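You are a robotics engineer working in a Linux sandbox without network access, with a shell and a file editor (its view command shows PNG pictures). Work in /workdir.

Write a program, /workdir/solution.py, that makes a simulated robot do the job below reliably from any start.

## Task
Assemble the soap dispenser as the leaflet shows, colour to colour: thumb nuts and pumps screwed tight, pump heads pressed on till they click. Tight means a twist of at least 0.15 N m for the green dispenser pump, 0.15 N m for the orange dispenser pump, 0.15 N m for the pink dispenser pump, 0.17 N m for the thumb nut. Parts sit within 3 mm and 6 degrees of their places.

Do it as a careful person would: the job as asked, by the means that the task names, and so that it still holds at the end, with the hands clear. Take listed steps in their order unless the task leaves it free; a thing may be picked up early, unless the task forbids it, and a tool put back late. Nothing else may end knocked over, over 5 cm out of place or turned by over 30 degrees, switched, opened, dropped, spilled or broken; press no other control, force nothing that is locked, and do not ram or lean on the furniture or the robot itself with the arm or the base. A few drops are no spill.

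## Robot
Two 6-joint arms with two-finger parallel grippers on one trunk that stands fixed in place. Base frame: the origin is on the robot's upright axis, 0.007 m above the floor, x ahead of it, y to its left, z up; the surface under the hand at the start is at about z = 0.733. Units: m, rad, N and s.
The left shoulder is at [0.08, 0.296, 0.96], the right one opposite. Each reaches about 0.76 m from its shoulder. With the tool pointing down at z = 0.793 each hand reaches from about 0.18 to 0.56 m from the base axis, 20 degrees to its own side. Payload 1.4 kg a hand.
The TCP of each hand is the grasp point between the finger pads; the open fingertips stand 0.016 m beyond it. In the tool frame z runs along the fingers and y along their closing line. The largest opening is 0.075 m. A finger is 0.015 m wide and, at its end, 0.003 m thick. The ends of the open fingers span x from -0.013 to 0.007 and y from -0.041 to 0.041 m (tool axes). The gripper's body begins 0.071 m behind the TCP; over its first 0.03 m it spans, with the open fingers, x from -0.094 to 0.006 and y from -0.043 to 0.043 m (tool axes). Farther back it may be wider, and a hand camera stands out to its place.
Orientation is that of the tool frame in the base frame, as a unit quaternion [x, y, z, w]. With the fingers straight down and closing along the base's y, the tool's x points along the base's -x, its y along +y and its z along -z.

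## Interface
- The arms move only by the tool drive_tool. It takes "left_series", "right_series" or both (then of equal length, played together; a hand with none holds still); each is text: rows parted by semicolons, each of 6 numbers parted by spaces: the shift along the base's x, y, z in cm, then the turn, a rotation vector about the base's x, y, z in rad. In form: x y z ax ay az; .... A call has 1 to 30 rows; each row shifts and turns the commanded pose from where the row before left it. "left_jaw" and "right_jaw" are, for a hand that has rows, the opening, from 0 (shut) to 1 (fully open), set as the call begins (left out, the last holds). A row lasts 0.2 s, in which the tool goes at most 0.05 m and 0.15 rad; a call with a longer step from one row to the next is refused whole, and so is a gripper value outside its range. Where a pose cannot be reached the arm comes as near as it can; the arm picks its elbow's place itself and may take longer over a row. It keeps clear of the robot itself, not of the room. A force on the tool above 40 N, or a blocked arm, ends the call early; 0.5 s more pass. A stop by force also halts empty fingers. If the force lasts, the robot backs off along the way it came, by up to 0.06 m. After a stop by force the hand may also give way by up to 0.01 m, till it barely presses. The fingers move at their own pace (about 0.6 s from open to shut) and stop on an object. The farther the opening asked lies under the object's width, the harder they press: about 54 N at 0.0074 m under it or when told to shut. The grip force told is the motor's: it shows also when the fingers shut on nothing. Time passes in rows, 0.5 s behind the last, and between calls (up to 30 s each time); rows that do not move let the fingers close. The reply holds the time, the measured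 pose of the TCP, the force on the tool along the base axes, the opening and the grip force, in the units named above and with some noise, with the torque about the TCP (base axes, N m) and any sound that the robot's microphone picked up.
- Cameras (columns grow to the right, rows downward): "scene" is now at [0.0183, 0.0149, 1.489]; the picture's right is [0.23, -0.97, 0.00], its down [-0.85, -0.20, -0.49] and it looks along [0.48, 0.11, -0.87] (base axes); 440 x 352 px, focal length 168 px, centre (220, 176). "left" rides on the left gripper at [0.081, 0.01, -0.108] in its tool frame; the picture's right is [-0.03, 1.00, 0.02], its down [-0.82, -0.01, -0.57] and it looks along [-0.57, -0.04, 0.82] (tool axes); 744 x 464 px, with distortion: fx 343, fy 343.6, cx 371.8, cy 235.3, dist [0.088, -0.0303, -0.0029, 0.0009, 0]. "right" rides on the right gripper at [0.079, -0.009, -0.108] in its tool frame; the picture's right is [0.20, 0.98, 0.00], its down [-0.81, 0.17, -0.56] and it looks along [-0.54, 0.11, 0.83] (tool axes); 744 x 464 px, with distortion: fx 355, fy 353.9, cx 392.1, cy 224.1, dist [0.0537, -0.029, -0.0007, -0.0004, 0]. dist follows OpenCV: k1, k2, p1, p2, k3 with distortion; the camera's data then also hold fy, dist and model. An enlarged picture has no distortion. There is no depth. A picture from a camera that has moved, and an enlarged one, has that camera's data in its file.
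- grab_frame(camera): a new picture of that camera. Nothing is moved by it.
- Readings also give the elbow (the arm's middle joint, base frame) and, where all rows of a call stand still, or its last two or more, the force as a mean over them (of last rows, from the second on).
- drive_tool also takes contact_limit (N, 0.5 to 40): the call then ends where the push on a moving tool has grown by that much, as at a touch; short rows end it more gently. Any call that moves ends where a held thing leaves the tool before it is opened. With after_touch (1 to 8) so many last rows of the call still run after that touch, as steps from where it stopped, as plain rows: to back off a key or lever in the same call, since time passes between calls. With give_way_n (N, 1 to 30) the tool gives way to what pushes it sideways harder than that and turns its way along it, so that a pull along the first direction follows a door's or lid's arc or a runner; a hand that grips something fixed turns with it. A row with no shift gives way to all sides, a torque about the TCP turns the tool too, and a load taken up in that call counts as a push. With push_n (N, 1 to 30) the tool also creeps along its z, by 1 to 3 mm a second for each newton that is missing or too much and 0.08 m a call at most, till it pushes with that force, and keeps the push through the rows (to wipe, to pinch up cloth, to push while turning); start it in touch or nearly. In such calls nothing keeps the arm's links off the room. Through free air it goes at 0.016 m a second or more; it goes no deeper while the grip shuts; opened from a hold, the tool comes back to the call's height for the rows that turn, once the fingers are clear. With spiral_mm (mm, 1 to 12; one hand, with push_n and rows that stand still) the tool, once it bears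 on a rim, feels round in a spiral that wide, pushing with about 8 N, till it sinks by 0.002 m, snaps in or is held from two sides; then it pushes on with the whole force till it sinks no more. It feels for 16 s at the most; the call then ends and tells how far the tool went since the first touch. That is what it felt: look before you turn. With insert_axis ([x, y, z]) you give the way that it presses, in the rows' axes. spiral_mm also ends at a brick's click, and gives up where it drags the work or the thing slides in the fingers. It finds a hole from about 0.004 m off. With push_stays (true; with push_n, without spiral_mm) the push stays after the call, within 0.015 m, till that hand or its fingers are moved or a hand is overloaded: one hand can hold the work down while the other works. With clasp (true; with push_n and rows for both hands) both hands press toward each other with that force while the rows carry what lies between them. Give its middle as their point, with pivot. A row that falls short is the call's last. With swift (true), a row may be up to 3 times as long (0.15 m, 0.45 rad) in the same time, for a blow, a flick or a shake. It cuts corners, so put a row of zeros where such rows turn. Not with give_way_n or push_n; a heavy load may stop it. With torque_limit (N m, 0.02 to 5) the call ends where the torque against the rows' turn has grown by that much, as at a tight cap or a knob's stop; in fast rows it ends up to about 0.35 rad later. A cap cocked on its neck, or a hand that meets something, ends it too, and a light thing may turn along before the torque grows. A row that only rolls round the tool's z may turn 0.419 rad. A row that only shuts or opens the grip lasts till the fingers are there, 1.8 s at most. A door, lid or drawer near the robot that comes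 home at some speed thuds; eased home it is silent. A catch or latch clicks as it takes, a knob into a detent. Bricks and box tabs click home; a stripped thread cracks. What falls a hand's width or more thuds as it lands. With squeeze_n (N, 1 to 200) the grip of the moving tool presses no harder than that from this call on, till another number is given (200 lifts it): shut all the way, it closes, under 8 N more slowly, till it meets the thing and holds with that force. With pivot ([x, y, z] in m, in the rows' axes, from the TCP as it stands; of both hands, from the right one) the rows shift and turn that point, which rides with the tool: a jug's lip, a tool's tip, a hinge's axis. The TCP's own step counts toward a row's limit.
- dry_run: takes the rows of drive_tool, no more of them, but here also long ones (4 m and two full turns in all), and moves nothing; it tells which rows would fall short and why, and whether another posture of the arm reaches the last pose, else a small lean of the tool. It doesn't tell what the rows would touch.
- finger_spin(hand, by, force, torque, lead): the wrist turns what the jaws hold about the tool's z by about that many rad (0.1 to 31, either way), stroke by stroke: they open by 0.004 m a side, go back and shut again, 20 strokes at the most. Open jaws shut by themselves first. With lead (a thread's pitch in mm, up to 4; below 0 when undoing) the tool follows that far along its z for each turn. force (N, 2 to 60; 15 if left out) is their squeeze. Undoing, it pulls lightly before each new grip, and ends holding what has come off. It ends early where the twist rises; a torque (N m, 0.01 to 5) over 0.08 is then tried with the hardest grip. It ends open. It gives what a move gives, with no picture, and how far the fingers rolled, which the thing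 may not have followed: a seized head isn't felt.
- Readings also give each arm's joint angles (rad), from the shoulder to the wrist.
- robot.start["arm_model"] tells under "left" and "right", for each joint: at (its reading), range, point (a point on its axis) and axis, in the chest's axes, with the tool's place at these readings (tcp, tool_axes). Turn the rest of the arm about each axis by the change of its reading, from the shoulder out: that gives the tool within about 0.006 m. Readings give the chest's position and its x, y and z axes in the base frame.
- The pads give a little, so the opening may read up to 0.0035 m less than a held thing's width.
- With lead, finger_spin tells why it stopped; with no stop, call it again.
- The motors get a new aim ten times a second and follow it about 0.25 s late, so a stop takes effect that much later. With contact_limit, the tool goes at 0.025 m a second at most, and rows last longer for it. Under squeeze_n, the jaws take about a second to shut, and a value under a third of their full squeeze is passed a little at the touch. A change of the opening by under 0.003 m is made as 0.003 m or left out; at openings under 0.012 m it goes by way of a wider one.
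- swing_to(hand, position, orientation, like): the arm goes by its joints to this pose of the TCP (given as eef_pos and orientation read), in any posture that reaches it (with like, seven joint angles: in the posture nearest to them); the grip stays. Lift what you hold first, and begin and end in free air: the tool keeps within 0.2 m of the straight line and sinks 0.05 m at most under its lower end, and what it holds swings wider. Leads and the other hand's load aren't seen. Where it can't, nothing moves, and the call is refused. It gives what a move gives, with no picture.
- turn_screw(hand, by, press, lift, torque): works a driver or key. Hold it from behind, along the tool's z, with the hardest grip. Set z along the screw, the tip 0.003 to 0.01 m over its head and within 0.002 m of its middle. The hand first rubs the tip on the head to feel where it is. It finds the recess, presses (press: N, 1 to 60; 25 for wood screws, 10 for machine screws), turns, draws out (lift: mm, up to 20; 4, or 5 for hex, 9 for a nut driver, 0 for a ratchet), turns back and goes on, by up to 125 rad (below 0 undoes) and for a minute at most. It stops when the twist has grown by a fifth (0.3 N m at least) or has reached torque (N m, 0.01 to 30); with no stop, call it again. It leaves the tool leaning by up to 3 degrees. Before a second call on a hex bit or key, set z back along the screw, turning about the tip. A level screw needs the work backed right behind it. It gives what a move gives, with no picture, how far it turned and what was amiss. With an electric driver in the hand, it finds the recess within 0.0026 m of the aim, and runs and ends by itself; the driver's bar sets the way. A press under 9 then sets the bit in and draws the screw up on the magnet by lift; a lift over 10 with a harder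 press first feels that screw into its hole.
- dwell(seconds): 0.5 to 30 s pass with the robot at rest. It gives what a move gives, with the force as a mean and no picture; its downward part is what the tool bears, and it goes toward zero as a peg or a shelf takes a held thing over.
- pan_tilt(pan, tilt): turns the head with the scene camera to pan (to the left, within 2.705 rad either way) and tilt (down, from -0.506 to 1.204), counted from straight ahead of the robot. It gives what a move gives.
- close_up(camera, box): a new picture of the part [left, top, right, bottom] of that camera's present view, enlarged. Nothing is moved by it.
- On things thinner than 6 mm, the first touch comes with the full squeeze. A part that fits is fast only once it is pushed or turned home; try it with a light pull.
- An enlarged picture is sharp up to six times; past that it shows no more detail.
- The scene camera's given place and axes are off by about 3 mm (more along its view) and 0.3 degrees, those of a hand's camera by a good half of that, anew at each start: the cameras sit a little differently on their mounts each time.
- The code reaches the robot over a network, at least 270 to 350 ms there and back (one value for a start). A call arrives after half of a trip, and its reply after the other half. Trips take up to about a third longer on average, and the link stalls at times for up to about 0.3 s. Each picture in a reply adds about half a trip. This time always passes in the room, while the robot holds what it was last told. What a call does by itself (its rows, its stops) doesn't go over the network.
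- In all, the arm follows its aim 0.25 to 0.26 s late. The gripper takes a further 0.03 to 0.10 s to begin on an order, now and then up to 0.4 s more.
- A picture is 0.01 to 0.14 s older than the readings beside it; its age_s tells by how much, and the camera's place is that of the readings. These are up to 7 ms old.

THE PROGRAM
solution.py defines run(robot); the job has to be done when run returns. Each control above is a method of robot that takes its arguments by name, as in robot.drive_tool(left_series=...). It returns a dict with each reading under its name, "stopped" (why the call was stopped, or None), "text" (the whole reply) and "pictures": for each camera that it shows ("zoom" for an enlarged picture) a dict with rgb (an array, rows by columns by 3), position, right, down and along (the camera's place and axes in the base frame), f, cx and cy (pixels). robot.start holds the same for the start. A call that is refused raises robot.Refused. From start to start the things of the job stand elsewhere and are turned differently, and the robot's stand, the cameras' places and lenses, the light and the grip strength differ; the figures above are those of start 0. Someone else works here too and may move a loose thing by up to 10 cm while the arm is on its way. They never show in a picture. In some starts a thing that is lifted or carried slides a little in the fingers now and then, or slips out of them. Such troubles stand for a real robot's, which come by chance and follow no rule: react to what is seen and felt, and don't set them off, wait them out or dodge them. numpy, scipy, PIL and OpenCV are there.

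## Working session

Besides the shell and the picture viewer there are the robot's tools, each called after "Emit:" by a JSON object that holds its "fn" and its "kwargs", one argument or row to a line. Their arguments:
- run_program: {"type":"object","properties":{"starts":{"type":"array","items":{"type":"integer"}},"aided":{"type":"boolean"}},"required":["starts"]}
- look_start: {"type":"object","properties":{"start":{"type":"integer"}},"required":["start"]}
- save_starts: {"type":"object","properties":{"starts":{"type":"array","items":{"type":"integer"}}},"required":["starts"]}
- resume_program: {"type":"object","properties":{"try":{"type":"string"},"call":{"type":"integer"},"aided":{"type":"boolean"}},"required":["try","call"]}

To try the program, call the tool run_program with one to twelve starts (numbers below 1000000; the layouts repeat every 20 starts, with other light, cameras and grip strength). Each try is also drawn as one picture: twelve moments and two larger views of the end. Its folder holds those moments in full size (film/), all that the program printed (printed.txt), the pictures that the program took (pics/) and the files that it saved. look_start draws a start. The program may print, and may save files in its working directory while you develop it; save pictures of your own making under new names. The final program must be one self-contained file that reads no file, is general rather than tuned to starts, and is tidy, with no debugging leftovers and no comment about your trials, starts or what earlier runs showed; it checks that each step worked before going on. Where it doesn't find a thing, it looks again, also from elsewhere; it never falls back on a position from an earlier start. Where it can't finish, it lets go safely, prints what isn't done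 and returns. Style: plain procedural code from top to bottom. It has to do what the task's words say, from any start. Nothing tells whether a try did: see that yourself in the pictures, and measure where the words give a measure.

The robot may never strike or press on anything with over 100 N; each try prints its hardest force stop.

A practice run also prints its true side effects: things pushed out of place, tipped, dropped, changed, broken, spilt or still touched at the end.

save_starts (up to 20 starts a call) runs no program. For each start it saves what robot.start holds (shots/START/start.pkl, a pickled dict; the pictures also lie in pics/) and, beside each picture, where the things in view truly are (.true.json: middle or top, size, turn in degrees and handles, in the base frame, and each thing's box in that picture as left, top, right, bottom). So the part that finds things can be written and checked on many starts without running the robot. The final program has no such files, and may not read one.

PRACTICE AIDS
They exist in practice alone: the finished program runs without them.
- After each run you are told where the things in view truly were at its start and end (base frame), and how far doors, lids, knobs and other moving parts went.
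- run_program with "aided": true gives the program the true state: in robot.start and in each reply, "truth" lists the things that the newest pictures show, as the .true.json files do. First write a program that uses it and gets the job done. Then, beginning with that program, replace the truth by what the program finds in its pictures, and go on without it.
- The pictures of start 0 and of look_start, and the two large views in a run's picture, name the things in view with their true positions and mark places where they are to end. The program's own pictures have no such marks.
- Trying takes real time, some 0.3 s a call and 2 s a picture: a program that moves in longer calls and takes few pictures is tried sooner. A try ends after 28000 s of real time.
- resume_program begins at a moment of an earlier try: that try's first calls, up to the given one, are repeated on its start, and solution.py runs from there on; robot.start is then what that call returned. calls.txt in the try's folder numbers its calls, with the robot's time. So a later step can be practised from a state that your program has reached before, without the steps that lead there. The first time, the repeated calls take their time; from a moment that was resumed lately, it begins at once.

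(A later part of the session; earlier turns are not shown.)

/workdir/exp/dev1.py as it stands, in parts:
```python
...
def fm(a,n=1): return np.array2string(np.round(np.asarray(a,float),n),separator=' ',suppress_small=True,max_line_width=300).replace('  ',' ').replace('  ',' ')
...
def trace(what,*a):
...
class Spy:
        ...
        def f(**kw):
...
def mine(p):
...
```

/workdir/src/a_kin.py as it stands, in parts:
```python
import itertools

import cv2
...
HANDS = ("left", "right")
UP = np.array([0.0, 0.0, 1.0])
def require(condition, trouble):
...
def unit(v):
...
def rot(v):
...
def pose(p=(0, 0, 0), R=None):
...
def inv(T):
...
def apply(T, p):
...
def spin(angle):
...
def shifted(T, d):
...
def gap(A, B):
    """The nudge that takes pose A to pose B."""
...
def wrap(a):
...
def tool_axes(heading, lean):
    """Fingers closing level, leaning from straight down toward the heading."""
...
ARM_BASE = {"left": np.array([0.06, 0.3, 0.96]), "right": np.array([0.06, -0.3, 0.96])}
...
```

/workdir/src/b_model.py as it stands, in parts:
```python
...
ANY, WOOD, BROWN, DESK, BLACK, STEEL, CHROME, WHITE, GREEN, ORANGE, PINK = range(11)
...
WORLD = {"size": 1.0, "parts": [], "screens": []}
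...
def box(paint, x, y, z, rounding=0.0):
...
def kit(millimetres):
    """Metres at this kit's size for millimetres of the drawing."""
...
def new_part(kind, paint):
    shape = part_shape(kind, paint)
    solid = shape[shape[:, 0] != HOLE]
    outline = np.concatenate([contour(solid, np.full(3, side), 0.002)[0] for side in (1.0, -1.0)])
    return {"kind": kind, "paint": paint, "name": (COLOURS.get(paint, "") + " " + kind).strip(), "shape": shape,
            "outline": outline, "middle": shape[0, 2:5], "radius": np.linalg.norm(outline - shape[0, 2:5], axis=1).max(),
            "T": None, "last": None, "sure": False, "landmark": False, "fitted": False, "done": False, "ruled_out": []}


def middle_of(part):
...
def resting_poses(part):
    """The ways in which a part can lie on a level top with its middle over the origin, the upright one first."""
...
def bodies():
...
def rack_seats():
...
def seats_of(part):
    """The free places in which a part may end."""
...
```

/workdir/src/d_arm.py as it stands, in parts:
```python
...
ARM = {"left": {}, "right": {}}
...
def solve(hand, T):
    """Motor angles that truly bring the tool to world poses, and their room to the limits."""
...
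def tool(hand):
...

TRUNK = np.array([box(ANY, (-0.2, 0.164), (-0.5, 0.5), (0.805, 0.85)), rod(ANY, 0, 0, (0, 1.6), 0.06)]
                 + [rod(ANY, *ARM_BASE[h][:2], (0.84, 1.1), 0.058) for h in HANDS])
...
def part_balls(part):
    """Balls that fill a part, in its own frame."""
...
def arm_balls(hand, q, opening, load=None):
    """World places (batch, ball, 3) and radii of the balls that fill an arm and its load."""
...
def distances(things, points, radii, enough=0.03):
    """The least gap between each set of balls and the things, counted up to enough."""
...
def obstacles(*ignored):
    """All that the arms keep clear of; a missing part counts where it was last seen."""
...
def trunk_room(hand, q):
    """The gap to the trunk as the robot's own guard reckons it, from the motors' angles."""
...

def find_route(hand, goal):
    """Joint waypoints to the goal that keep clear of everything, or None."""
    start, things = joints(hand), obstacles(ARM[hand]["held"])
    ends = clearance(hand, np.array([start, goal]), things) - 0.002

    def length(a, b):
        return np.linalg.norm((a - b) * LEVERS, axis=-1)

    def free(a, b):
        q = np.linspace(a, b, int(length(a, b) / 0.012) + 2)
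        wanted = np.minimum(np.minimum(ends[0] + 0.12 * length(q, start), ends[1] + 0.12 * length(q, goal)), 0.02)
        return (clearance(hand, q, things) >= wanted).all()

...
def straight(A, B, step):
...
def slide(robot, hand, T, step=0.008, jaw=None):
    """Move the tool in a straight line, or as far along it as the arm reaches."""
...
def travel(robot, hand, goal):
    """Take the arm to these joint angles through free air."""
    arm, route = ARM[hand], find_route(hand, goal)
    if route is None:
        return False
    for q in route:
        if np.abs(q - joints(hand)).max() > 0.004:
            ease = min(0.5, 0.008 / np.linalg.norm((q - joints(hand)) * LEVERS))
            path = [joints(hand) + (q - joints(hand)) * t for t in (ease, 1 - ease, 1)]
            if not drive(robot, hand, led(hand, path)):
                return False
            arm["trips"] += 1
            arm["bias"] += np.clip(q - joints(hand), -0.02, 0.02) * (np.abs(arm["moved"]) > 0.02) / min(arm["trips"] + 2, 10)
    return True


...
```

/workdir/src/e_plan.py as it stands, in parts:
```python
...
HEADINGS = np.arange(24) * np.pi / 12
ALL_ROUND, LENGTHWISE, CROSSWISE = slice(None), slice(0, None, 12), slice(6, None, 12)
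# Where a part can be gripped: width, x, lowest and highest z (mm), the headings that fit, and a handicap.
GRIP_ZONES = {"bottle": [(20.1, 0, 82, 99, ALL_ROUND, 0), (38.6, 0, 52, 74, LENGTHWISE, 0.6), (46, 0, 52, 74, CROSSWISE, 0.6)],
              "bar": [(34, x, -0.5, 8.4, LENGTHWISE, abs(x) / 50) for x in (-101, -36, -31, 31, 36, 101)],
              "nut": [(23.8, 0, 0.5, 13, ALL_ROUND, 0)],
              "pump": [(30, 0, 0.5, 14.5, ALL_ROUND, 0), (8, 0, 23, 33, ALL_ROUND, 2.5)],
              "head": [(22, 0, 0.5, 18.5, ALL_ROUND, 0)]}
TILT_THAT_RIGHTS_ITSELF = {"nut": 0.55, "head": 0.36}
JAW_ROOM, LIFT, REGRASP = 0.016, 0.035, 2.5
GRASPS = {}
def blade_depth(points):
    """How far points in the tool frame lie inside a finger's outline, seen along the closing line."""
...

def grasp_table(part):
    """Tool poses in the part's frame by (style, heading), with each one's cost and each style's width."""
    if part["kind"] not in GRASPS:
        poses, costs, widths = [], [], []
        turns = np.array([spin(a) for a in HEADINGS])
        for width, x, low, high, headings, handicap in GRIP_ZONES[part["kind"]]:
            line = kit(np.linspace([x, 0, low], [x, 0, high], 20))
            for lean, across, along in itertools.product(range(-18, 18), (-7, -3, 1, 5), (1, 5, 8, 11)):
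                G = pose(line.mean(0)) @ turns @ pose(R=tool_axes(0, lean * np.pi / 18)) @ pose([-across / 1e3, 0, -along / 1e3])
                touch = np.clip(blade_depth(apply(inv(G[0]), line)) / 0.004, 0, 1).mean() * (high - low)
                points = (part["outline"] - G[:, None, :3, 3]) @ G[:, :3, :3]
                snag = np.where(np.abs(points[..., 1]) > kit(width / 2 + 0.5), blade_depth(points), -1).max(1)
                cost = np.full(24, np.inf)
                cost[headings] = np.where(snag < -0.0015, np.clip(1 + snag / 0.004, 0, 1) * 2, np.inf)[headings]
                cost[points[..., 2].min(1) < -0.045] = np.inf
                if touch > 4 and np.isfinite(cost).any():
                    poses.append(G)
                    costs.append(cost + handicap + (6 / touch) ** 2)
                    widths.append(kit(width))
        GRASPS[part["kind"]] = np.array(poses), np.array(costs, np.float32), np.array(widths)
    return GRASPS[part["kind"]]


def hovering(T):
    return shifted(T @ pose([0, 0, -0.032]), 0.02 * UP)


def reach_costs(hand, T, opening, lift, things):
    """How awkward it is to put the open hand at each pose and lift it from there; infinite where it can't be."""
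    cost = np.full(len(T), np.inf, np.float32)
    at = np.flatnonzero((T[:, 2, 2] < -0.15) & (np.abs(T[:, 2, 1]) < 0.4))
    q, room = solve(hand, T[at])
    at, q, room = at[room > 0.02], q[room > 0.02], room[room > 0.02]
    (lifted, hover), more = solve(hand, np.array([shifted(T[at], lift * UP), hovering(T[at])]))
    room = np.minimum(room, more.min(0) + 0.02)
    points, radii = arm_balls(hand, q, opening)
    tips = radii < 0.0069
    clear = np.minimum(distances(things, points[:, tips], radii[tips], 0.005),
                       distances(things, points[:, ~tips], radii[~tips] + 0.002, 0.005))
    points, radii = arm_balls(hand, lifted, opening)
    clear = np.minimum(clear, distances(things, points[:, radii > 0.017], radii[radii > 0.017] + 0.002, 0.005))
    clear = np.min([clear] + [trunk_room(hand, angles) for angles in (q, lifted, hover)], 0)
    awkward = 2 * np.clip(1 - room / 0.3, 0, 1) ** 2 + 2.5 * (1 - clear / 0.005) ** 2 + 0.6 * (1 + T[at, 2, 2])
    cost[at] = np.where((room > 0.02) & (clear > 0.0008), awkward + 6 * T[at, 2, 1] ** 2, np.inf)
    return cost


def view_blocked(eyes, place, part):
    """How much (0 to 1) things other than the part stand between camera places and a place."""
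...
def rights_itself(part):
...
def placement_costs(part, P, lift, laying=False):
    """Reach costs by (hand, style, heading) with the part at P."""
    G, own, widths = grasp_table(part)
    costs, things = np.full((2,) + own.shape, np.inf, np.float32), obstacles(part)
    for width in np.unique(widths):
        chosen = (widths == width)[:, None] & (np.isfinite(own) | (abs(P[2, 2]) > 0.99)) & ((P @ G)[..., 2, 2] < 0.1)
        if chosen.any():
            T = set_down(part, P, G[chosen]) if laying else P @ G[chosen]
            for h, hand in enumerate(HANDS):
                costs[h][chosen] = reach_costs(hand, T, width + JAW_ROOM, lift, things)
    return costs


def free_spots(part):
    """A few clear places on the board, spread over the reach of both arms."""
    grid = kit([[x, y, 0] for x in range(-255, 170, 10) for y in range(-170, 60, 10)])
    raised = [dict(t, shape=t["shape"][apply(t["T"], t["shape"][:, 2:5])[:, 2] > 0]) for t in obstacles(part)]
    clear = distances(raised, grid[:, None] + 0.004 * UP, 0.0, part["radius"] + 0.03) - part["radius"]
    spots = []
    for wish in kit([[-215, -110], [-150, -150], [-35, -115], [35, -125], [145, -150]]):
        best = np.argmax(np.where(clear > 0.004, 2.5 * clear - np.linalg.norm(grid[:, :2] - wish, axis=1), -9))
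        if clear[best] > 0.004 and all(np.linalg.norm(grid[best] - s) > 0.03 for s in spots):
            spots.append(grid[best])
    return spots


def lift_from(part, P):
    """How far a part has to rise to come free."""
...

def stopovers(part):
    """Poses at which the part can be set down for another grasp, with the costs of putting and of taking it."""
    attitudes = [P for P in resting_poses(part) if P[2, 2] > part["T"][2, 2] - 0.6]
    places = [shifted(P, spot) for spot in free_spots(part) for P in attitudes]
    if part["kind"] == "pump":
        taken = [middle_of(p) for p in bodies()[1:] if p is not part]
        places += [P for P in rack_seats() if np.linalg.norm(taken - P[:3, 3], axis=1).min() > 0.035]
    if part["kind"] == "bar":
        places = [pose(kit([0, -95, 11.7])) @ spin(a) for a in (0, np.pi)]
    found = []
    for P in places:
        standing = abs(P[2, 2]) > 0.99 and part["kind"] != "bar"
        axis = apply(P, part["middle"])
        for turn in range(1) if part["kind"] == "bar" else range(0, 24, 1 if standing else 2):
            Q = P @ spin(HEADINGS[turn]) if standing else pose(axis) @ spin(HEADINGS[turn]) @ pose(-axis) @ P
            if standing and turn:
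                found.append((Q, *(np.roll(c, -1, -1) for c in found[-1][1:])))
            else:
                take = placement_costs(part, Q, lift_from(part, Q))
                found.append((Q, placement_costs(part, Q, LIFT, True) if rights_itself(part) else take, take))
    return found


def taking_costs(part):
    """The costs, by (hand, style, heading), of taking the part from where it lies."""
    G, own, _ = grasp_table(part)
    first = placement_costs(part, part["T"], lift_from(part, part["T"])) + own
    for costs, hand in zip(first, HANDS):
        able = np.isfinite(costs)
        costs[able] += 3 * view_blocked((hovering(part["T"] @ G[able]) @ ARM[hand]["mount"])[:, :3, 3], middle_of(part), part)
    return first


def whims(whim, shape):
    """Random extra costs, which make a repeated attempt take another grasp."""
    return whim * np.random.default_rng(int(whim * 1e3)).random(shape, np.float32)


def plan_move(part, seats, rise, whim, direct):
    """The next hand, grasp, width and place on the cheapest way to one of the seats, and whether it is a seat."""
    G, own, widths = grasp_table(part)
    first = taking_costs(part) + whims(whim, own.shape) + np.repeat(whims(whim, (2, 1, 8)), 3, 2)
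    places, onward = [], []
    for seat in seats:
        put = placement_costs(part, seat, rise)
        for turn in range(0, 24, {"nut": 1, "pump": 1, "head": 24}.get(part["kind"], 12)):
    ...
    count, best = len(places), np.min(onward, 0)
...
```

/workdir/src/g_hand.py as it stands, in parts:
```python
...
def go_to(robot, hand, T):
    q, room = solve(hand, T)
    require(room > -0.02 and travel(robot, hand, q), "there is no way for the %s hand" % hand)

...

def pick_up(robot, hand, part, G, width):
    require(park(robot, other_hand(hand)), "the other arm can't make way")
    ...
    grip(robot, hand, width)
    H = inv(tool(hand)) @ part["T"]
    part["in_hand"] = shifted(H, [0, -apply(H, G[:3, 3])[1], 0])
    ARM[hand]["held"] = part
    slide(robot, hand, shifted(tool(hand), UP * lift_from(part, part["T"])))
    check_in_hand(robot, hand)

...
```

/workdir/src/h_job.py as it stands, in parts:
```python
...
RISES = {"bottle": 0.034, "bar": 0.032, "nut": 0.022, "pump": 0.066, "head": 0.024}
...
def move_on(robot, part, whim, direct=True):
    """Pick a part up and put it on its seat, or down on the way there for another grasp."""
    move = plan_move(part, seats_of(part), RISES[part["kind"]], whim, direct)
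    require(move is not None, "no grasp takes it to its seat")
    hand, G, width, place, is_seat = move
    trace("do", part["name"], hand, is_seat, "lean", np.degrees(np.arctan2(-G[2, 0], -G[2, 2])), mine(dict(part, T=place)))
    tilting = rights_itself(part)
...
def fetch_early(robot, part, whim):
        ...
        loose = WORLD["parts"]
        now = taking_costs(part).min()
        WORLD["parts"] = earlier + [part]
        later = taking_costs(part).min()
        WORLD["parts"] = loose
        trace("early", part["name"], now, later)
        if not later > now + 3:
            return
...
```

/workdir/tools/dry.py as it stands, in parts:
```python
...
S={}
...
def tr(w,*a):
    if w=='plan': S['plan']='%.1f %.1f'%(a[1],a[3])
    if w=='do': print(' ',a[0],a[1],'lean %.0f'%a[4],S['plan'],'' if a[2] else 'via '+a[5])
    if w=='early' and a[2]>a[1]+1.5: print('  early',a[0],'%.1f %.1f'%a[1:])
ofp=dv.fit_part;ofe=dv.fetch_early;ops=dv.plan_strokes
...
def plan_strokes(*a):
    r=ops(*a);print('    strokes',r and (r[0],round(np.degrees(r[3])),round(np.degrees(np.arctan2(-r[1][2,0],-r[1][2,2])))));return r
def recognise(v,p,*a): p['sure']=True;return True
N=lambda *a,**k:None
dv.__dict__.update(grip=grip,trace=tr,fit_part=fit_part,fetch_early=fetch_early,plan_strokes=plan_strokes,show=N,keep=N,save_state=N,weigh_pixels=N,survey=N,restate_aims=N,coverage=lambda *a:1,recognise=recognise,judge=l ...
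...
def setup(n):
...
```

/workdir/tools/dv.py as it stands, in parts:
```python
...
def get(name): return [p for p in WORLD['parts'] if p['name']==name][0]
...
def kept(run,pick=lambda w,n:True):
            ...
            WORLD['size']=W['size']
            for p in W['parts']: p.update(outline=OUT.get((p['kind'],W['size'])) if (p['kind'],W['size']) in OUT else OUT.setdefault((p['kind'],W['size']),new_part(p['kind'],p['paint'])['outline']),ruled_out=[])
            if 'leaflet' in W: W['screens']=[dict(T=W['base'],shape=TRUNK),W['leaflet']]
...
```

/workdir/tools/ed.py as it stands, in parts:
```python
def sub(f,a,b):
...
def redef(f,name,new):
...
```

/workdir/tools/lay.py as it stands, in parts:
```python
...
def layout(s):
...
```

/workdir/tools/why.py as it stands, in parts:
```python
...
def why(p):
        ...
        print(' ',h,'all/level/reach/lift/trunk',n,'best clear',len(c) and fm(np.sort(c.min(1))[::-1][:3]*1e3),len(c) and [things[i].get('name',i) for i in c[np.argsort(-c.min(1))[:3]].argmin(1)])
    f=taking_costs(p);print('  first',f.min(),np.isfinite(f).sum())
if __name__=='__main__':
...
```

```bash
cd /workdir/tools; python3 - <<'E'
from ed import *
# ---- planning
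sub('e_plan.py','''GRIP_ZONES = {"bottle": [(20.1, 0, 82, 99, ALL_ROUND, 0), (38.6, 0, 52, 74, LENGTHWISE, 0.6), (46, 0, 52, 74, CROSSWISE, 0.6)],''',
'''GRIP_ZONES = {"bottle": [(20.1, 0, 82, 99, ALL_ROUND, 0), (38.6, 0, 52, 74, LENGTHWISE, 0.6), (46, 0, 52, 74, CROSSWISE, 0.6),
                         (38.6, 0, 16, 38, LENGTHWISE, 0.9), (46, 0, 16, 38, CROSSWISE, 0.9)],''')
sub('e_plan.py','''"head": [(22, 0, 0.5, 18.5, ALL_ROUND, 0)]}''','''"head": [(22, 0, 0.5, 18.5, ALL_ROUND, 0), (22, 0, 0.5, 10, ALL_ROUND, 0.2)]}''')
redef('e_plan.py','grasp_table','''
def grasp_table(part):
    """Tool poses in the part's frame by (style, heading), with each one's cost and each style's width.

    Each stagger gives another table, whose leans and headings lie between those of the earlier ones."""
    key = part["kind"], part["stagger"]
    if key not in GRASPS:
        poses, costs, widths = [], [], []
        leans = (np.arange(-18, 18) + 0.618 * part["stagger"]) * np.pi / 18
        for width, x, low, high, headings, handicap in GRIP_ZONES[part["kind"]]:
            turns = np.array([spin(a) for a in HEADINGS + (headings == ALL_ROUND) * 0.414 * part["stagger"] * HEADINGS[1]])
            line = kit(np.linspace([x, 0, low], [x, 0, high], 20))
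            for lean, across, along in itertools.product(leans, (-7, -3, 1, 5), (1, 5, 8, 11)):
                G = pose(line.mean(0)) @ turns @ pose(R=tool_axes(0, lean)) @ pose([-across / 1e3, 0, -along / 1e3])
                touch = np.clip(blade_depth(apply(inv(G[0]), line)) / 0.004, 0, 1).mean() * (high - low)
                points = (part["outline"] - G[headings, None, :3, 3]) @ G[headings, :3, :3]
                snag = np.where(np.abs(points[..., 1]) > kit(width / 2 + 0.5), blade_depth(points), -1).max(1)
                fits = (snag < -0.0015) & (points[..., 2].min(1) > -0.045)
                if touch > 4 and fits.any():
                    cost = np.full(24, np.inf)
                    cost[headings] = np.where(fits, 2 * np.clip(1 + snag / 0.004, 0, 1) + handicap + (6 / touch) ** 2, np.inf)
                    poses.append(G)
                    costs.append(cost)
                    widths.append(kit(width))
        GRASPS[key] = np.array(poses), np.array(costs, np.float32), np.array(widths)
    return GRASPS[key]
''')
sub('b_model.py','''"T": None, "last": None, "sure": False, "landmark": False, "fitted": False, "done": False, "ruled_out": []}''',
'''"T": None, "last": None, "ruled_out": [], "stagger": 0, "sure": False, "landmark": False, "fitted": False, "done": False}''')
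redef('e_plan.py','reach_costs','''
def reach_costs(hand, T, opening, lift, things):
    """How awkward it is to bring the open hand to each pose and lift it from there; infinite where it can't be done."""
    room, clear = np.full(len(T), 0.3), np.full(len(T), 0.005)
    at = np.flatnonzero((T[:, 2, 2] < -0.15) & (np.abs(T[:, 2, 1]) < 0.4))
    for poses, jaw, leeway in ((T, opening, 0), (shifted(T, lift * UP), opening - JAW_ROOM, 0.02), (hovering(T), opening, 0.02)):
        q, more = solve(hand, poses[at])
        room[at] = np.minimum(room[at], more + leeway)
        q, at = q[room[at] > 0.02], at[room[at] > 0.02]
        points, radii = arm_balls(hand, q, jaw)
        gaps = distances(things, points, radii + 0.002 * (radii > 0.0069), 0.005)
        clear[at] = np.min([clear[at], gaps, trunk_room(hand, q)], 0)
        at = at[clear[at] > 0.0008]
    cost = np.full(len(T), np.inf, np.float32)
    cost[at] = (2 * (1 - room / 0.3) ** 2 + 2.5 * (1 - clear / 0.005) ** 2 + 0.6 * (1 + T[:, 2, 2]) + 6 * T[:, 2, 1] ** 2)[at]
    return cost
''')
redef('e_plan.py','free_spots','''
def free_spots(part, poses):
    """A few places on the board, spread over the reach of both arms, with room for the part in each of the poses."""
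    grid = kit([[x, y, 0] for x in range(-255, 180, 12) for y in range(-175, 70, 12)])
    raised = [dict(t, shape=t["shape"][apply(t["T"], t["shape"][:, 2:5])[:, 2] > -0.006]) for t in obstacles(part)]
    balls = part_balls(part)
    points = np.concatenate([apply(P, balls[:, :3]) for P in poses])
    clear = distances(raised, grid[:, None] + points, np.tile(balls[:, 3], len(poses)))
    spots = []
    for wish in kit([[-215, -110], [-215, 20], [-150, -150], [-35, -115], [35, -125], [145, -150]]):
        best = np.argmax(np.where(clear > 0.007, 2.5 * clear - np.linalg.norm(grid[:, :2] - wish, axis=1), -9))
        if clear[best] > 0.007 and all(np.linalg.norm(grid[best] - s) > 0.03 for s in spots):
            spots.append(grid[best])
    return spots
''')
redef('e_plan.py','stopovers','''
def stopovers(part):
    """Poses at which the part can be set down for another grasp, with the costs of putting and of taking it."""
    places = []
    for P in [P for P in resting_poses(part) if P[2, 2] > max(part["T"][2, 2] - 0.6, -0.5) and part["kind"] != "bar"]:
        turned = [spin(a) @ P for a in HEADINGS[::2]]
        for poses in [turned] if P[2, 2] > 0.99 else [[Q] for Q in turned]:
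            places += [shifted(poses[0], spot) for spot in free_spots(part, poses)]
    if part["kind"] == "pump":
        taken = [middle_of(p) for p in bodies()[1:] if p is not part]
        places += [P for P in rack_seats() if np.linalg.norm(taken - P[:3, 3], axis=1).min() > 0.035]
    if part["kind"] == "bar":
        places += [pose(kit([0, -95, 11.7])) @ spin(a) for a in (0, np.pi)]
    found = []
    for P in places:
        take = placement_costs(part, P, lift_from(part, P))
        put = placement_costs(part, P, LIFT, True) if rights_itself(part) else take
        for turn in range(24 if P[2, 2] > 0.99 and part["kind"] != "bar" else 1):
            found.append((P @ spin(HEADINGS[turn]), np.roll(put, -turn, -1), np.roll(take, -turn, -1)))
    return found
''')
redef('e_plan.py','taking_costs','''
def taking_costs(part):
    """Yields the costs, by (hand, style, heading), of taking the part, for each table that has a grasp for it."""
    for stagger in range(12):
        part["stagger"] = stagger
        G, own, _ = grasp_table(part)
        first = placement_costs(part, part["T"], lift_from(part, part["T"])) + own
        for costs, hand in zip(first, HANDS):
            able = np.isfinite(costs)
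            costs[able] += 3 * view_blocked((hovering(part["T"] @ G[able]) @ ARM[hand]["mount"])[:, :3, 3], middle_of(part), part)
        if np.isfinite(first).any():
            yield first
''')
redef('e_plan.py','plan_move','''
def plan_move(part, first, rise, direct):
    """The next hand, grasp, width and place on the cheapest way to one of the seats, and whether it is a seat."""
    G, own, widths = grasp_table(part)
    places, onward = [], []
    for seat in seats_of(part):
        put = placement_costs(part, seat, rise)
        for turn in range(0, 24, {"nut": 1, "pump": 1, "head": 24}.get(part["kind"], 12)):
            places.append(seat @ spin(HEADINGS[turn]))
            onward.append(placement_costs(part, places[-1], rise) if part["kind"] == "bar" else np.roll(put, -turn, -1))
    count, best = len(places), np.min(onward, 0)
    if not direct or (first + best).min() > min(first.min() + best.min() + REGRASP + 1.5, 99):
        between, at_once = stopovers(part), best
        for _ in range(4):
            left = [REGRASP + (take + own + best).min() for _, _, take in between]
            best = functools.reduce(np.minimum, (put + rest for (_, put, _), rest in zip(between, left)), at_once)
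        places += [stop[0] for stop in between]
        onward = [put + (0 if direct else np.inf) for put in onward] + [put + rest for (_, put, _), rest in zip(between, left)]
        best = functools.reduce(np.minimum, onward)
    choice = np.unravel_index((first + best).argmin(), best.shape)
    trace("plan", part["name"], first[choice], own[choice[1:]], best[choice], part["stagger"])
    if not np.isfinite((first + best)[choice]):
        return None
    target = int(np.argmin([c[choice] for c in onward]))
    return HANDS[choice[0]], G[choice[1:]], widths[choice[1]], places[target], target < count


def choose_move(part, rise, whim, direct):
    for first in itertools.islice(taking_costs(part), 3):
        move = plan_move(part, first + whims(whim, first.shape[1:]) + np.repeat(whims(whim, (2, 1, 8)), 3, 2), rise, direct)
        if move is not None:
            return move
    raise RuntimeError("no grasp takes it to its seat")
''')
sub('e_plan.py','''    G, own, widths = grasp_table(part)
    costs = placement_costs(part, pose(seat''','''    part["stagger"] = 0
    G, own, widths = grasp_table(part)
    costs = placement_costs(part, pose(seat''')
sub('a_kin.py','import itertools\n','import functools\nimport itertools\n')
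sub('h_job.py','''    move = plan_move(part, seats_of(part), RISES[part["kind"]], whim, direct)
    require(move is not None, "no grasp takes it to its seat")
    hand, G, width, place, is_seat = move
''','''    hand, G, width, place, is_seat = choose_move(part, RISES[part["kind"]], whim, direct)
''')
sub('h_job.py','''        now = taking_costs(part).min()
        WORLD["parts"] = earlier + [part]
        later = taking_costs(part).min()
''','''        now = np.min(next(taking_costs(part), np.inf))
        WORLD["parts"] = earlier + [part]
        later = np.min(next(taking_costs(part), np.inf))
''')
# ---- routes
sub('d_arm.py','''def find_route(hand, goal):
    """Joint waypoints to the goal that keep clear of everything, or None."""''','''def find_route(hand, goal, berth):
    """Joint waypoints to the goal that give everything this berth, except near the ends; or None."""''')
sub('d_arm.py','''        wanted = np.minimum(np.minimum(ends[0] + 0.12 * length(q, start), ends[1] + 0.12 * length(q, goal)), 0.02)
''','''        wanted = np.minimum((ends + 6 * berth * np.c_[length(q, start), length(q, goal)]).min(1), berth)
''')
sub('d_arm.py','''    arm, route = ARM[hand], find_route(hand, goal)
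''','''    arm, route = ARM[hand], find_route(hand, goal, 0.02) or find_route(hand, goal, 0.007)
''')
# ---- out from under the deck
sub('g_hand.py','''    slide(robot, hand, shifted(tool(hand), UP * lift_from(part, part["T"])))
''','''    under_deck = DECK_EDGE + 0.008 - apply(inv(WORLD["base"]) @ part["T"], part["outline"])[:, 0].min()
    if under_deck > 0:
        slide(robot, hand, shifted(tool(hand), 0.005 * UP + under_deck * WORLD["base"][:3, 0]), 0.005)
    slide(robot, hand, shifted(tool(hand), UP * lift_from(part, part["T"])))
''')
sub('d_arm.py','''TRUNK = np.array([box(ANY, (-0.2, 0.164), (-0.5, 0.5)''','''DECK_EDGE = 0.164
TRUNK = np.array([box(ANY, (-0.2, DECK_EDGE), (-0.5, 0.5)''')
sub('tools/why.py',"f=taking_costs(p);print('  first',f.min(),np.isfinite(f).sum())","f=next(taking_costs(p),np.array([np.inf]));print('  first',f.min(),np.isfinite(f).sum(),p['stagger'])")
sub('tools/dv.py',"ruled_out=[])","ruled_out=[],stagger=0)")
sub('tools/dry.py',"r=ops(*a);print('    strokes',r and (r[0],round(np.degrees(r[3])),round(np.degrees(np.arctan2(-r[1][2,0],-r[1][2,2])))));return r","r=ops(*a)\n    if not r or r[3]<1.2: print('    strokes',a[0]['name'],r and (r[0],round(np.degrees(r[3])),round(np.degrees(np.arctan2(-r[1][2,0],-r[1][2,2])))))\n    return r")
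sub('tools/dry.py',"if w=='do': print","if w=='do' and (not a[2] or sum(map(float,S['plan'].split()))>4): print")
E
export OMP_NUM_THREADS=1 OPENBLAS_NUM_THREADS=1
(timeout 560 python3 dry.py 1 3 5 7 8 9 10 0 2 4 > /tmp/d1 2>&1 &  timeout 560 python3 dry.py 15 17 18 19 14 12 6 11 13 16 > /tmp/d2 2>&1; wait); cat /tmp/d1 /tmp/d2 | grep -v 'is assembled' | uniq -c | cut -c4-130 | head -120
```

```text
   1 == 1 12
   1   pink bottle left lean -110 1.7 3.9 via [-189.3 41.8 22.3] yaw 45 tilt 90.0
   1   HIT -2.1 nut ['slide', 'let_go', 'turn_by_strokes']
   1   pink head left lean 0 0.3 3.3 via [-158. -121.1 10.2] yaw 105 tilt 0.0
   1   calls 524 38s
   1 == 3 12
   1   HIT -5.4 nut ['slide', 'let_go', 'turn_by_strokes']
   1   pink head left lean -10 0.8 3.2 via [-261.5 23.1 10.5] yaw -135 tilt 0.0
   1   calls 564 24s
   1 == 5 12
   2   early pink head 3.1 inf
   1   pink head left lean 112 3.1 10.6 via [ -30.7 -139.9 9. ] yaw 0 tilt 90.0
   1   pink head left lean -60 3.4 4.4 via [-212.6 23. 10.5] yaw 135 tilt 0.0
   1   calls 503 58s
   1 == 7 12
   1   pink head left lean 30 0.6 3.4 via [-212. -3.6 10.8] yaw 0 tilt 0.0
   1   calls 552 31s
   1 == 8 12
   1   pink bottle left lean 120 0.9 3.4 via [ 90.4 -157.3 19.5] yaw 60 tilt 90.0
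   1   HIT -3.8 nut ['slide', 'let_go', 'turn_by_strokes']
   1   calls 531 31s
   1 == 9 12
   9 Trouble with the nut: no grasp takes it to its seat
   1 Stopped: not every nut could be fitted
   1 Not done: green pump, green head, orange pump, orange head, pink pump, pink head, nut
   1   calls 156 17s
   1 == 10 11
   2   early green head 0.7 3.7
   1   green head right lean 30 0.7 3.0 via [-202.9 -83.1 10.1] yaw 120 tilt 0.0
   2   early nut 5.3 inf
   1   nut right lean 29 5.3 5.2 via [ 43.1 -144.7 8.9] yaw 150 tilt 0.0
   9 Trouble with the green pump: no grasp takes it to its seat
   1 Stopped: not every pump could be fitted
   1 Not done: green pump, green head, pink head
   1   calls 390 32s
   1 == 0 12
   1   calls 448 23s
   1 == 2 12
   2   early nut 0.9 inf
   1   nut left lean -60 0.9 3.3 via [ 44.8 -157. 12.1] yaw -30 tilt 90.0
   1   calls 491 41s
   1 == 4 12
   1   orange bottle left lean 110 1.1 4.0 via [-190.6 2.9 18.9] yaw 180 tilt 90.0
   1   pink head left lean 0 0.3 3.4 via [-170.6 -171. 10.3] yaw 90 tilt 0.0
   1   calls 579 29s
   1 == 15 12
   9 Trouble with the nut: no grasp takes it to its seat
   1 Stopped: not every nut could be fitted
   1 Not done: green pump, orange pump, pink pump, green head, orange head, pink head, nut
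   1   calls 240 19s
   1 == 17 12
   1   early green head 0.7 3.7
   2 Trouble with the pink head: no grasp takes it to its seat
   1   orange head left lean 0 0.9 3.0 via [-203.2 -114.5 10.1] yaw 60 tilt 0.0
   7 Trouble with the pink head: no grasp takes it to its seat
   1 Stopped: not every head could be fitted
   1 Not done: pink head
   1   calls 503 33s
   1 == 18 12
   1   green head left lean 150 2.0 6.9 via [-195.9 16.8 8.4] yaw 180 tilt 90.0
   1   orange head right lean -50 4.8 3.8 via [-166.1 -147.1 9.8] yaw 30 tilt 0.0
   1   pink head right lean -4 4.4 3.6 via [-175.6 -145.9 9.8] yaw -45 tilt 0.0
   1   calls 575 63s
   1 == 19 12
   1   pink bottle left lean 120 0.9 3.7 via [ 28.2 -137.2 21.9] yaw 105 tilt 90.0
   1   calls 453 39s
   1 == 14 12
   2   early nut 1.2 inf
   1   nut left lean 70 1.2 4.3 via [-161.8 -120.2 8.8] yaw -150 tilt 0.0
   2   early nut 5.2 inf
   1   nut right lean 50 5.2 4.9 via [-150.5 -165.6 8.8] yaw 135 tilt 0.0
   1   green bottle left lean 110 0.8 3.6 via [ 31.2 -175. 21.8] yaw 45 tilt 90.0
   1   pink head left lean 10 2.0 3.3 via [-215. 18.2 9.9] yaw -105 tilt 0.0
   1   calls 572 47s
   1 == 12 12
   1   calls 471 19s
   1 == 6 12
   1   calls 515 23s
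   1 == 11 12
   1   pink head left lean 0 0.3 3.3 via [-172.9 -138.5 10.8] yaw 15 tilt 0.0
   1   calls 547 26s
   1 == 13 12
   1   calls 507 26s
   1 == 16 12
   1   HIT -1.6 nut ['slide', 'let_go', 'turn_by_strokes']
   1   pink head left lean 0 0.3 3.4 via [-183.5 -106.2 10.1] yaw 30 tilt 0.0
   1   calls 558 22s
```

```bash
cd /workdir/tools; cat > /tmp/r3.py <<'E'
import sys;sys.path.insert(0,'/workdir/tools')
from why import *
rng=np.random.default_rng(0)
def opt(p,h,roll,width,zr):
  things=obstacles(p);best=None
  for rep in range(3):
    mean=np.array([0,0,0,.008,0.,.008]);sd=np.array([2,2,.3,.005,.005,.003])
    for it in range(10):
      X=np.clip(mean+sd*rng.normal(size=(1500,6)),[-9,-9,-roll,0,-.008,zr[0]],[9,9,roll,.012,.005,zr[1]])
      T=p['T']@np.array([pose(x[5]*UP,rot(UP*x[0])@rot([x[2],0,0])@tool_axes(0,x[1]))@pose([-x[4],0,-x[3]]) for x in X])
      C=[];Rm=[]
      for TT,j in((T,width+.016),(shifted(T,LIFT*UP),width),(hovering(T),width+.016)):
        q,room=solve(h,TT);pts,r=arm_balls(h,q,j);C.append(distances(things,pts,r+.002*(r>.0069)));Rm.append(room)
      o=(apply(p['T'],p['outline'])-T[:,None,:3,3])@T[:,:3,:3];sn=np.where(abs(o[...,1])>width/2+.0005,blade_depth(o),-1).max(1)
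      m=np.min(C+[(Rm[0]-.02)*.1,Rm[1]*.1,Rm[2]*.1,-sn-.001,(.4-abs(T[:,2,1]))*.1],0);b=np.argsort(-m)[:40];el=X[b]
      if it==0: el=el[np.abs(el[:,:2]-el[rep,:2]).max(1)<.8];mean=el.mean(0);sd=np.array([.3,.3,.3,.005,.005,.003])
      else: mean=el.mean(0);sd=el.std(0)*1.3+1e-4
    b=b[0]
    if best is None or m[b]>best[0]: best=(m[b],'%s roll %.1f: %s %s clear %s room %s snag %.1f'%(h,roll,fm(np.degrees(wrap(X[b,:3]))),fm(X[b,3:]*1e3),fm(np.array(C)[:,b]*1e3),fm(np.array(Rm)[:,b],2),sn[b]*1e3))
  print(best[1])
for n,name in((9,'nut'),(15,'nut'),(17,'pink head')):
    setup(n);p=max([p for p in WORLD['parts'] if p['name']==name],key=lambda p:p['T'][1,3]+p['T'][0,3]);print(n,mine(p),fm(apply(WORLD['base'],ARM_BASE['left'])*1e3,0),fm(apply(WORLD['base'],ARM_BASE['right'])*1e3,0))
    for h in HANDS:
        for roll in(.001,.3): opt(p,h,roll,kit(23.8 if name=='nut' else 22),(.004,.011))
print([(t['name'],t['centre'],t['tilt']) for t in layout(10) if t['name'].endswith('pump')])
E
python3 /tmp/r3.py
```

```text
9 [174.8 46.3 9.3] yaw 18 tilt 0.0 [-500. -166. 213.] [-122. -633. 213.]
left roll 0.0: [-21.4 57.2 -0.1] [12. 5. 10.9] clear [-5.5 3.2 1.8] room [-0.03 -0.02 0.42] snag -1000.0
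left roll 0.3: [ 23.7 52.3 -17.2] [ 6.9 5. 11. ] clear [-2. 2.8 -2. ] room [0. 0.01 0.44] snag -1.1
right roll 0.0: [48.4 62.9 -0.1] [12. 5. 11.] clear [-28.4 -11.9 -17.1] room [-0.26 -0.25 0.41] snag -1000.0
right roll 0.3: [ 63.5 62.7 -17.2] [12. 5. 11.] clear [-22.9 -12. -14.2] room [-0.21 -0.04 0.46] snag -0.6
15 [177.1 62.1 9.3] yaw 0 tilt 0.0 [-420. -250. 209.] [ 19. -659. 209.]
left roll 0.0: [ 7.3 47.6 -0.1] [12. 5. 11.] clear [3.1 7.1 3.1] room [0.08 0.03 0.39] snag -1000.0
left roll 0.3: [-14.3 56.6 3.2] [12. 5. 11.] clear [ 5.8 13.1 24. ] room [0.09 0.08 0.36] snag -6.6
right roll 0.0: [77.6 63.2 -0.1] [12. 5. 11.] clear [-25.3 -4.3 -7.6] room [-0.23 -0.09 0.45] snag -1000.0
right roll 0.3: [ 91.5 61.3 -17.2] [12. 5. 11.] clear [-17.4 -17.2 -13.4] room [-0.15 -0.05 0.46] snag -3.3
17 [-65.3 117. -3.9] yaw -152 tilt 90.0 [-437. -168. 206.] [ -20. -599. 206.]
left roll 0.0: [176.5 -93.4 0. ] [12. 1.6 4. ] clear [ 1.9 17.8 24.1] room [0.26 0.17 0.07] snag -3.1
left roll 0.3: [-13.3 112. 10. ] [12. -0.9 4. ] clear [ 3.6 29.3 30. ] room [0.74 0.64 0.59] snag -4.6
right roll 0.0: [-35.5 139.2 0.1] [12. 1.6 4. ] clear [-7.1 11.8 10. ] room [-0.05 -0.04 0.42] snag -5.2
right roll 0.3: [-35.3 139.2 1.4] [12. 4.1 4. ] clear [-6.8 12.3 9.4] room [-0.05 -0.04 0.42] snag -5.4
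[('green dispenser pump', [0.621, -0.128, 0.804], 0), ('orange dispenser pump', [0.564, -0.178, 0.804], 0), ('pink dispenser pump', [0.506, -0.229, 0.804], 0)]
```

```bash
cd /workdir/tools; python3 - <<'E'
from ed import *
redef('e_plan.py','grasp_table','''
def grasp_poses(x, z, heading, slant, lean, across, along):
    """Tool poses in a part's frame that have the place (x, 0, z) at (across, 0, along) between the pads; lengths in mm."""
    x, z, heading, slant, lean, across, along = np.broadcast_arrays(x, z, heading, slant, lean, across, along)
    G = np.tile(np.eye(4), (len(x), 1, 1))
    G[:, :3, :3] = Rotation.from_euler("ZXY", np.c_[heading, slant, np.pi - lean]).as_matrix()
    G[:, :3, 3] = kit(np.c_[x, 0 * x, z]) - (G[:, :3, 0] * across[:, None] + G[:, :3, 2] * along[:, None]) / 1000
    return G


def grasp_fit(part, zone, G):
    """The length (mm) over which the pads touch the zone, and the gap between the hand and the rest of the part."""
    width, x, low, high = zone[:4]
    line, points = ((p - G[:, None, :3, 3]) @ G[:, :3, :3] for p in (kit(np.linspace([x, 0, low], [x, 0, high], 20)), part["outline"]))
    snag = np.where(np.abs(points[..., 1]) > kit(width / 2 + 0.5), blade_depth(points), -1).max(1)
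    return np.clip(blade_depth(line) / 0.004, 0, 1).mean(1) * (high - low), np.minimum(-snag, points[..., 2].min(1) + 0.047)


def grasp_table(part):
    """Tool poses in the part's frame by (style, heading), with each one's cost and each style's width."""
    if part["kind"] not in GRASPS:
        poses, costs, widths = [], [], []
        for zone in GRIP_ZONES[part["kind"]]:
            width, x, low, high, headings, handicap = zone
            for lean, across, along in itertools.product(np.radians(range(-180, 180, 10)), (-7, -3, 1, 5), (1, 5, 8, 11)):
                G = grasp_poses(x, (low + high) / 2, HEADINGS, 0, lean, across, along)
                touch, gap_left = grasp_fit(part, zone, G[headings])
                if touch[0] > 4 and gap_left.max() > 0.0015:
                    cost = np.full(24, np.inf)
                    cost[headings] = np.where(gap_left > 0.0015, 2 * np.maximum(1 - gap_left / 0.004, 0), np.inf)
                    poses.append(G)
                    costs.append(cost + handicap + (6 / touch[0]) ** 2)
                    widths.append(kit(width))
        GRASPS[part["kind"]] = np.array(poses), np.array(costs, np.float32), np.array(widths)
    return GRASPS[part["kind"]]
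''')
sub('b_model.py','''"ruled_out": [], "stagger": 0, ''','''"ruled_out": [], ''')
sub('e_plan.py','''    part["stagger"] = 0
''','')
sub('e_plan.py',''', part["stagger"])''',''')''')
redef('e_plan.py','taking_costs','''
def taking_costs(part):
    """The costs, by (hand, style, heading), of taking the part from where it lies."""
    G, own, _ = grasp_table(part)
    first = placement_costs(part, part["T"], lift_from(part, part["T"])) + own
    for costs, hand in zip(first, HANDS):
        able = np.isfinite(costs)
        costs[able] += 3 * view_blocked((hovering(part["T"] @ G[able]) @ ARM[hand]["mount"])[:, :3, 3], middle_of(part), part)
    return first


def stretch_for(part, hand, seed):
    """Breed a grasp that just reaches an awkward part, maybe closing aslant.

    Returns its least gap, its pose, and its pose once the pads have set the part straight."""
    zone, rng, things = GRIP_ZONES[part["kind"]][0], np.random.default_rng(seed), obstacles(part)
    width, x, low, high, headings, _ = zone
    limits = np.array([[low + 3.5, -4, -0.4, -4, -8, 0], [high - 2, 4, 0.4, 4, 5, 12]])
    genes = rng.uniform(*limits, (30000, 6))
    for generation in range(12):
        if headings != ALL_ROUND:
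            genes[:, 1] = np.round(genes[:, 1] / np.pi) * np.pi
        T = part["T"] @ grasp_poses(x, *genes.T)
        hopeful = np.argsort(-np.minimum(np.minimum(solve(hand, T)[1], -0.3 - T[:, 2, 2]), -0.1), kind="stable")[:1200]
        genes, T = genes[hopeful], T[hopeful]
        held = grasp_poses(x, *(genes * [1, 1, 0, 1, 1, 1]).T)
        touch, gap_left = grasp_fit(part, zone, held)
        gaps = [(touch - 3.5) / 500, gap_left, 0.004 - 0.01 * np.abs(genes[:, 2])]
        for poses in (T, shifted(T, lift_from(part, part["T"]) * UP), hovering(T)):
            q, room = solve(hand, poses)
            gaps += [(room + 0.02) / 20, trunk_room(hand, q), distances(things, *arm_balls(hand, q, kit(width) + JAW_ROOM))]
        best = np.argsort(-np.min(gaps, 0))[:30]
        result = np.min(gaps, 0)[best[0]], inv(part["T"]) @ T[best[0]], held[best[0]]
        genes = np.repeat(genes[best], 30, 0) + rng.normal(size=(900, 6)) * [2, 0.15, 0.15, 0.1, 3, 3] * 0.8 ** generation
        genes = np.clip(genes, *limits)
    return result
''')
redef('e_plan.py','choose_move','''
def choose_move(part, rise, whim, direct):
    first = taking_costs(part)
    move = plan_move(part, first + whims(whim, first.shape[1:]) + np.repeat(whims(whim, (2, 1, 8)), 3, 2), rise, direct)
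    if move is not None:
        return move
    stretches = [stretch_for(part, hand, int(10 * whim)) for hand in HANDS]
    h = int(stretches[1][0] > stretches[0][0])
    gap_left, grasp, held = stretches[h]
    trace("stretch", HANDS[h], gap_left * 1000, np.degrees(gap(grasp, held)[3:]))
    require(gap_left > -0.001, "no hand gets at it")
    G, own, _ = grasp_table(part)
    unlike = np.linalg.norm((G - held)[..., :3, :] * [1, 1, 1, 30], axis=(2, 3))
    first[h] = np.where(unlike < unlike.min() + 0.1, 10 * unlike, np.inf)
    move = plan_move(part, first, rise, False)
    require(move is not None, "no grasp takes it to its seat")
    return (move[0], grasp) + move[2:]
''')
sub('e_plan.py','''    G, own, widths = grasp_table(part)
    places, onward = [], []
''','''    if not np.isfinite(first).any():
        return None
    G, own, widths = grasp_table(part)
    places, onward = [], []
''')
sub('h_job.py','''        now = np.min(next(taking_costs(part), np.inf))
        WORLD["parts"] = earlier + [part]
        later = np.min(next(taking_costs(part), np.inf))
''','''        now = taking_costs(part).min()
        WORLD["parts"] = earlier + [part]
        later = taking_costs(part).min()
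''')
sub('h_job.py','if not later > now + 3:','if later < now + 3:')
sub('g_hand.py','''    H = inv(tool(hand)) @ part["T"]
    part["in_hand"] = shifted(H, [0, -apply(H, G[:3, 3])[1], 0])
''','''    part["in_hand"] = between_pads(inv(tool(hand)) @ part["T"], G)
''')
sub('g_hand.py','''def pick_up(''','''def between_pads(H, G):
    """A part's pose H in the tool frame after the closing pads have centred it and set it straight."""
    H = shifted(H, [0, -apply(H, G[:3, 3])[1], 0])
    return pose(R=rot(np.cross(H[:3, 2], unit(H[:3, 2] * [1, 0, 1])))) @ H


def pick_up(''')
sub('g_hand.py','require(room > -0.02 and travel','require(room > -0.06 and travel')
sub('tools/why.py',"f=next(taking_costs(p),np.array([np.inf]));print('  first',f.min(),np.isfinite(f).sum(),p['stagger'])","f=taking_costs(p);print('  first',f.min(),np.isfinite(f).sum())")
sub('tools/dv.py',"ruled_out=[],stagger=0)","ruled_out=[])")
sub('tools/dry.py',"    if w=='early'","    if w=='stretch': print('  stretch',a[0],fm(a[1]),fm(a[2]))\n    if w=='early'")
E
export OMP_NUM_THREADS=1 OPENBLAS_NUM_THREADS=1
(timeout 560 python3 dry.py 9 5 10 > /tmp/d1 2>&1 &  timeout 560 python3 dry.py 15 17 18  > /tmp/d2 2>&1; wait); cat /tmp/d1 /tmp/d2 | grep -v 'is assembled' | uniq -c | cut -c4-130 | head -70
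```

```text
   1 == 9 12
   1   stretch left -0.7 [17.7 9.7 -0. ]
   1   nut left lean 49 1.3 4.6 via [-218.6 17.  9.3] yaw 75 tilt 0.0
   1   HIT -8.6 nut ['slide', 'pick_up', 'move_on']
   1   HIT -8.3 nut ['slide', 'let_go', 'turn_by_strokes']
   1   pink pump right lean 70 5.8 0.4 
   1   calls 565 27s
   1 == 5 12
   1   stretch left 3.2 [-4. -0.8 0. ]
   1   pink head left lean 115 1.6 10.6 via [ 53.1 -151.8 9. ] yaw 0 tilt 90.0
   1   pink head left lean -60 3.4 4.4 via [-212.6 23. 10.5] yaw 135 tilt 0.0
   1   calls 503 62s
   1 == 10 11
   2   early green head 0.7 3.7
   1   green head right lean 30 0.7 3.0 via [-202.9 -83.1 10.1] yaw 120 tilt 0.0
   1   stretch right 4. [ 0. 0. -0.]
   1   nut right lean 26 1.6 5.1 via [ -25.9 -133.2 8.9] yaw 90 tilt 0.0
   1   stretch right 1.7 [0.1 5.8 0. ]
   1   green pump right lean 130 0.5 3.8 via [-203.9 5.9 14.4] yaw -150 tilt 90.0
   1   HIT -1.9 green pump ['slide', 'pick_up', 'move_on']
   1   pink head left lean 0 0.4 3.3 via [-17.7 -98.7 10.1] yaw 90 tilt 0.0
   1   calls 517 49s
   1 == 15 12
   1   stretch left 3.8 [-1.2 0.3 0. ]
   1   nut left lean 57 1.3 4.6 via [ -26.3 -135.6 9.1] yaw 105 tilt 0.0
   1   green head left lean 30 0.7 2.9 via [-206.5 20.8 10.2] yaw 120 tilt 0.0
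   1   pink head left lean 0 0.3 3.3 via [-221.7 -110.1 10.2] yaw -105 tilt 0.0
   1   calls 577 36s
   1 == 17 12
   1   stretch left 2.7 [-7. 1.5 0. ]
   1   pink head left lean 116 1.8 6.3 via [-159. -138.3 8.7] yaw 30 tilt 90.0
   2   early green head 0.7 3.7
   1   green head left lean 30 0.7 2.9 via [-214.4 23.4 10.1] yaw -150 tilt 0.0
   1   orange head left lean 0 0.9 3.0 via [-203.2 -103. 10.1] yaw 60 tilt 0.0
   1   pink head right lean -50 4.5 3.7 via [ 139.5 -163.6 10.1] yaw 30 tilt 0.0
   1   calls 571 71s
   1 == 18 12
   1   stretch left 3.3 [1.8 3.1 0. ]
   1   pink head left lean 34 1.8 3.4 via [-184.7 -93.6 9.8] yaw 105 tilt 0.0
   1   green head left lean 150 2.0 6.9 via [-235.9 -125.6 8.4] yaw 90 tilt 90.0
   1   orange head right lean -50 4.8 3.8 via [-166.1 -147.1 9.8] yaw 30 tilt 0.0
   1   calls 579 64s
```

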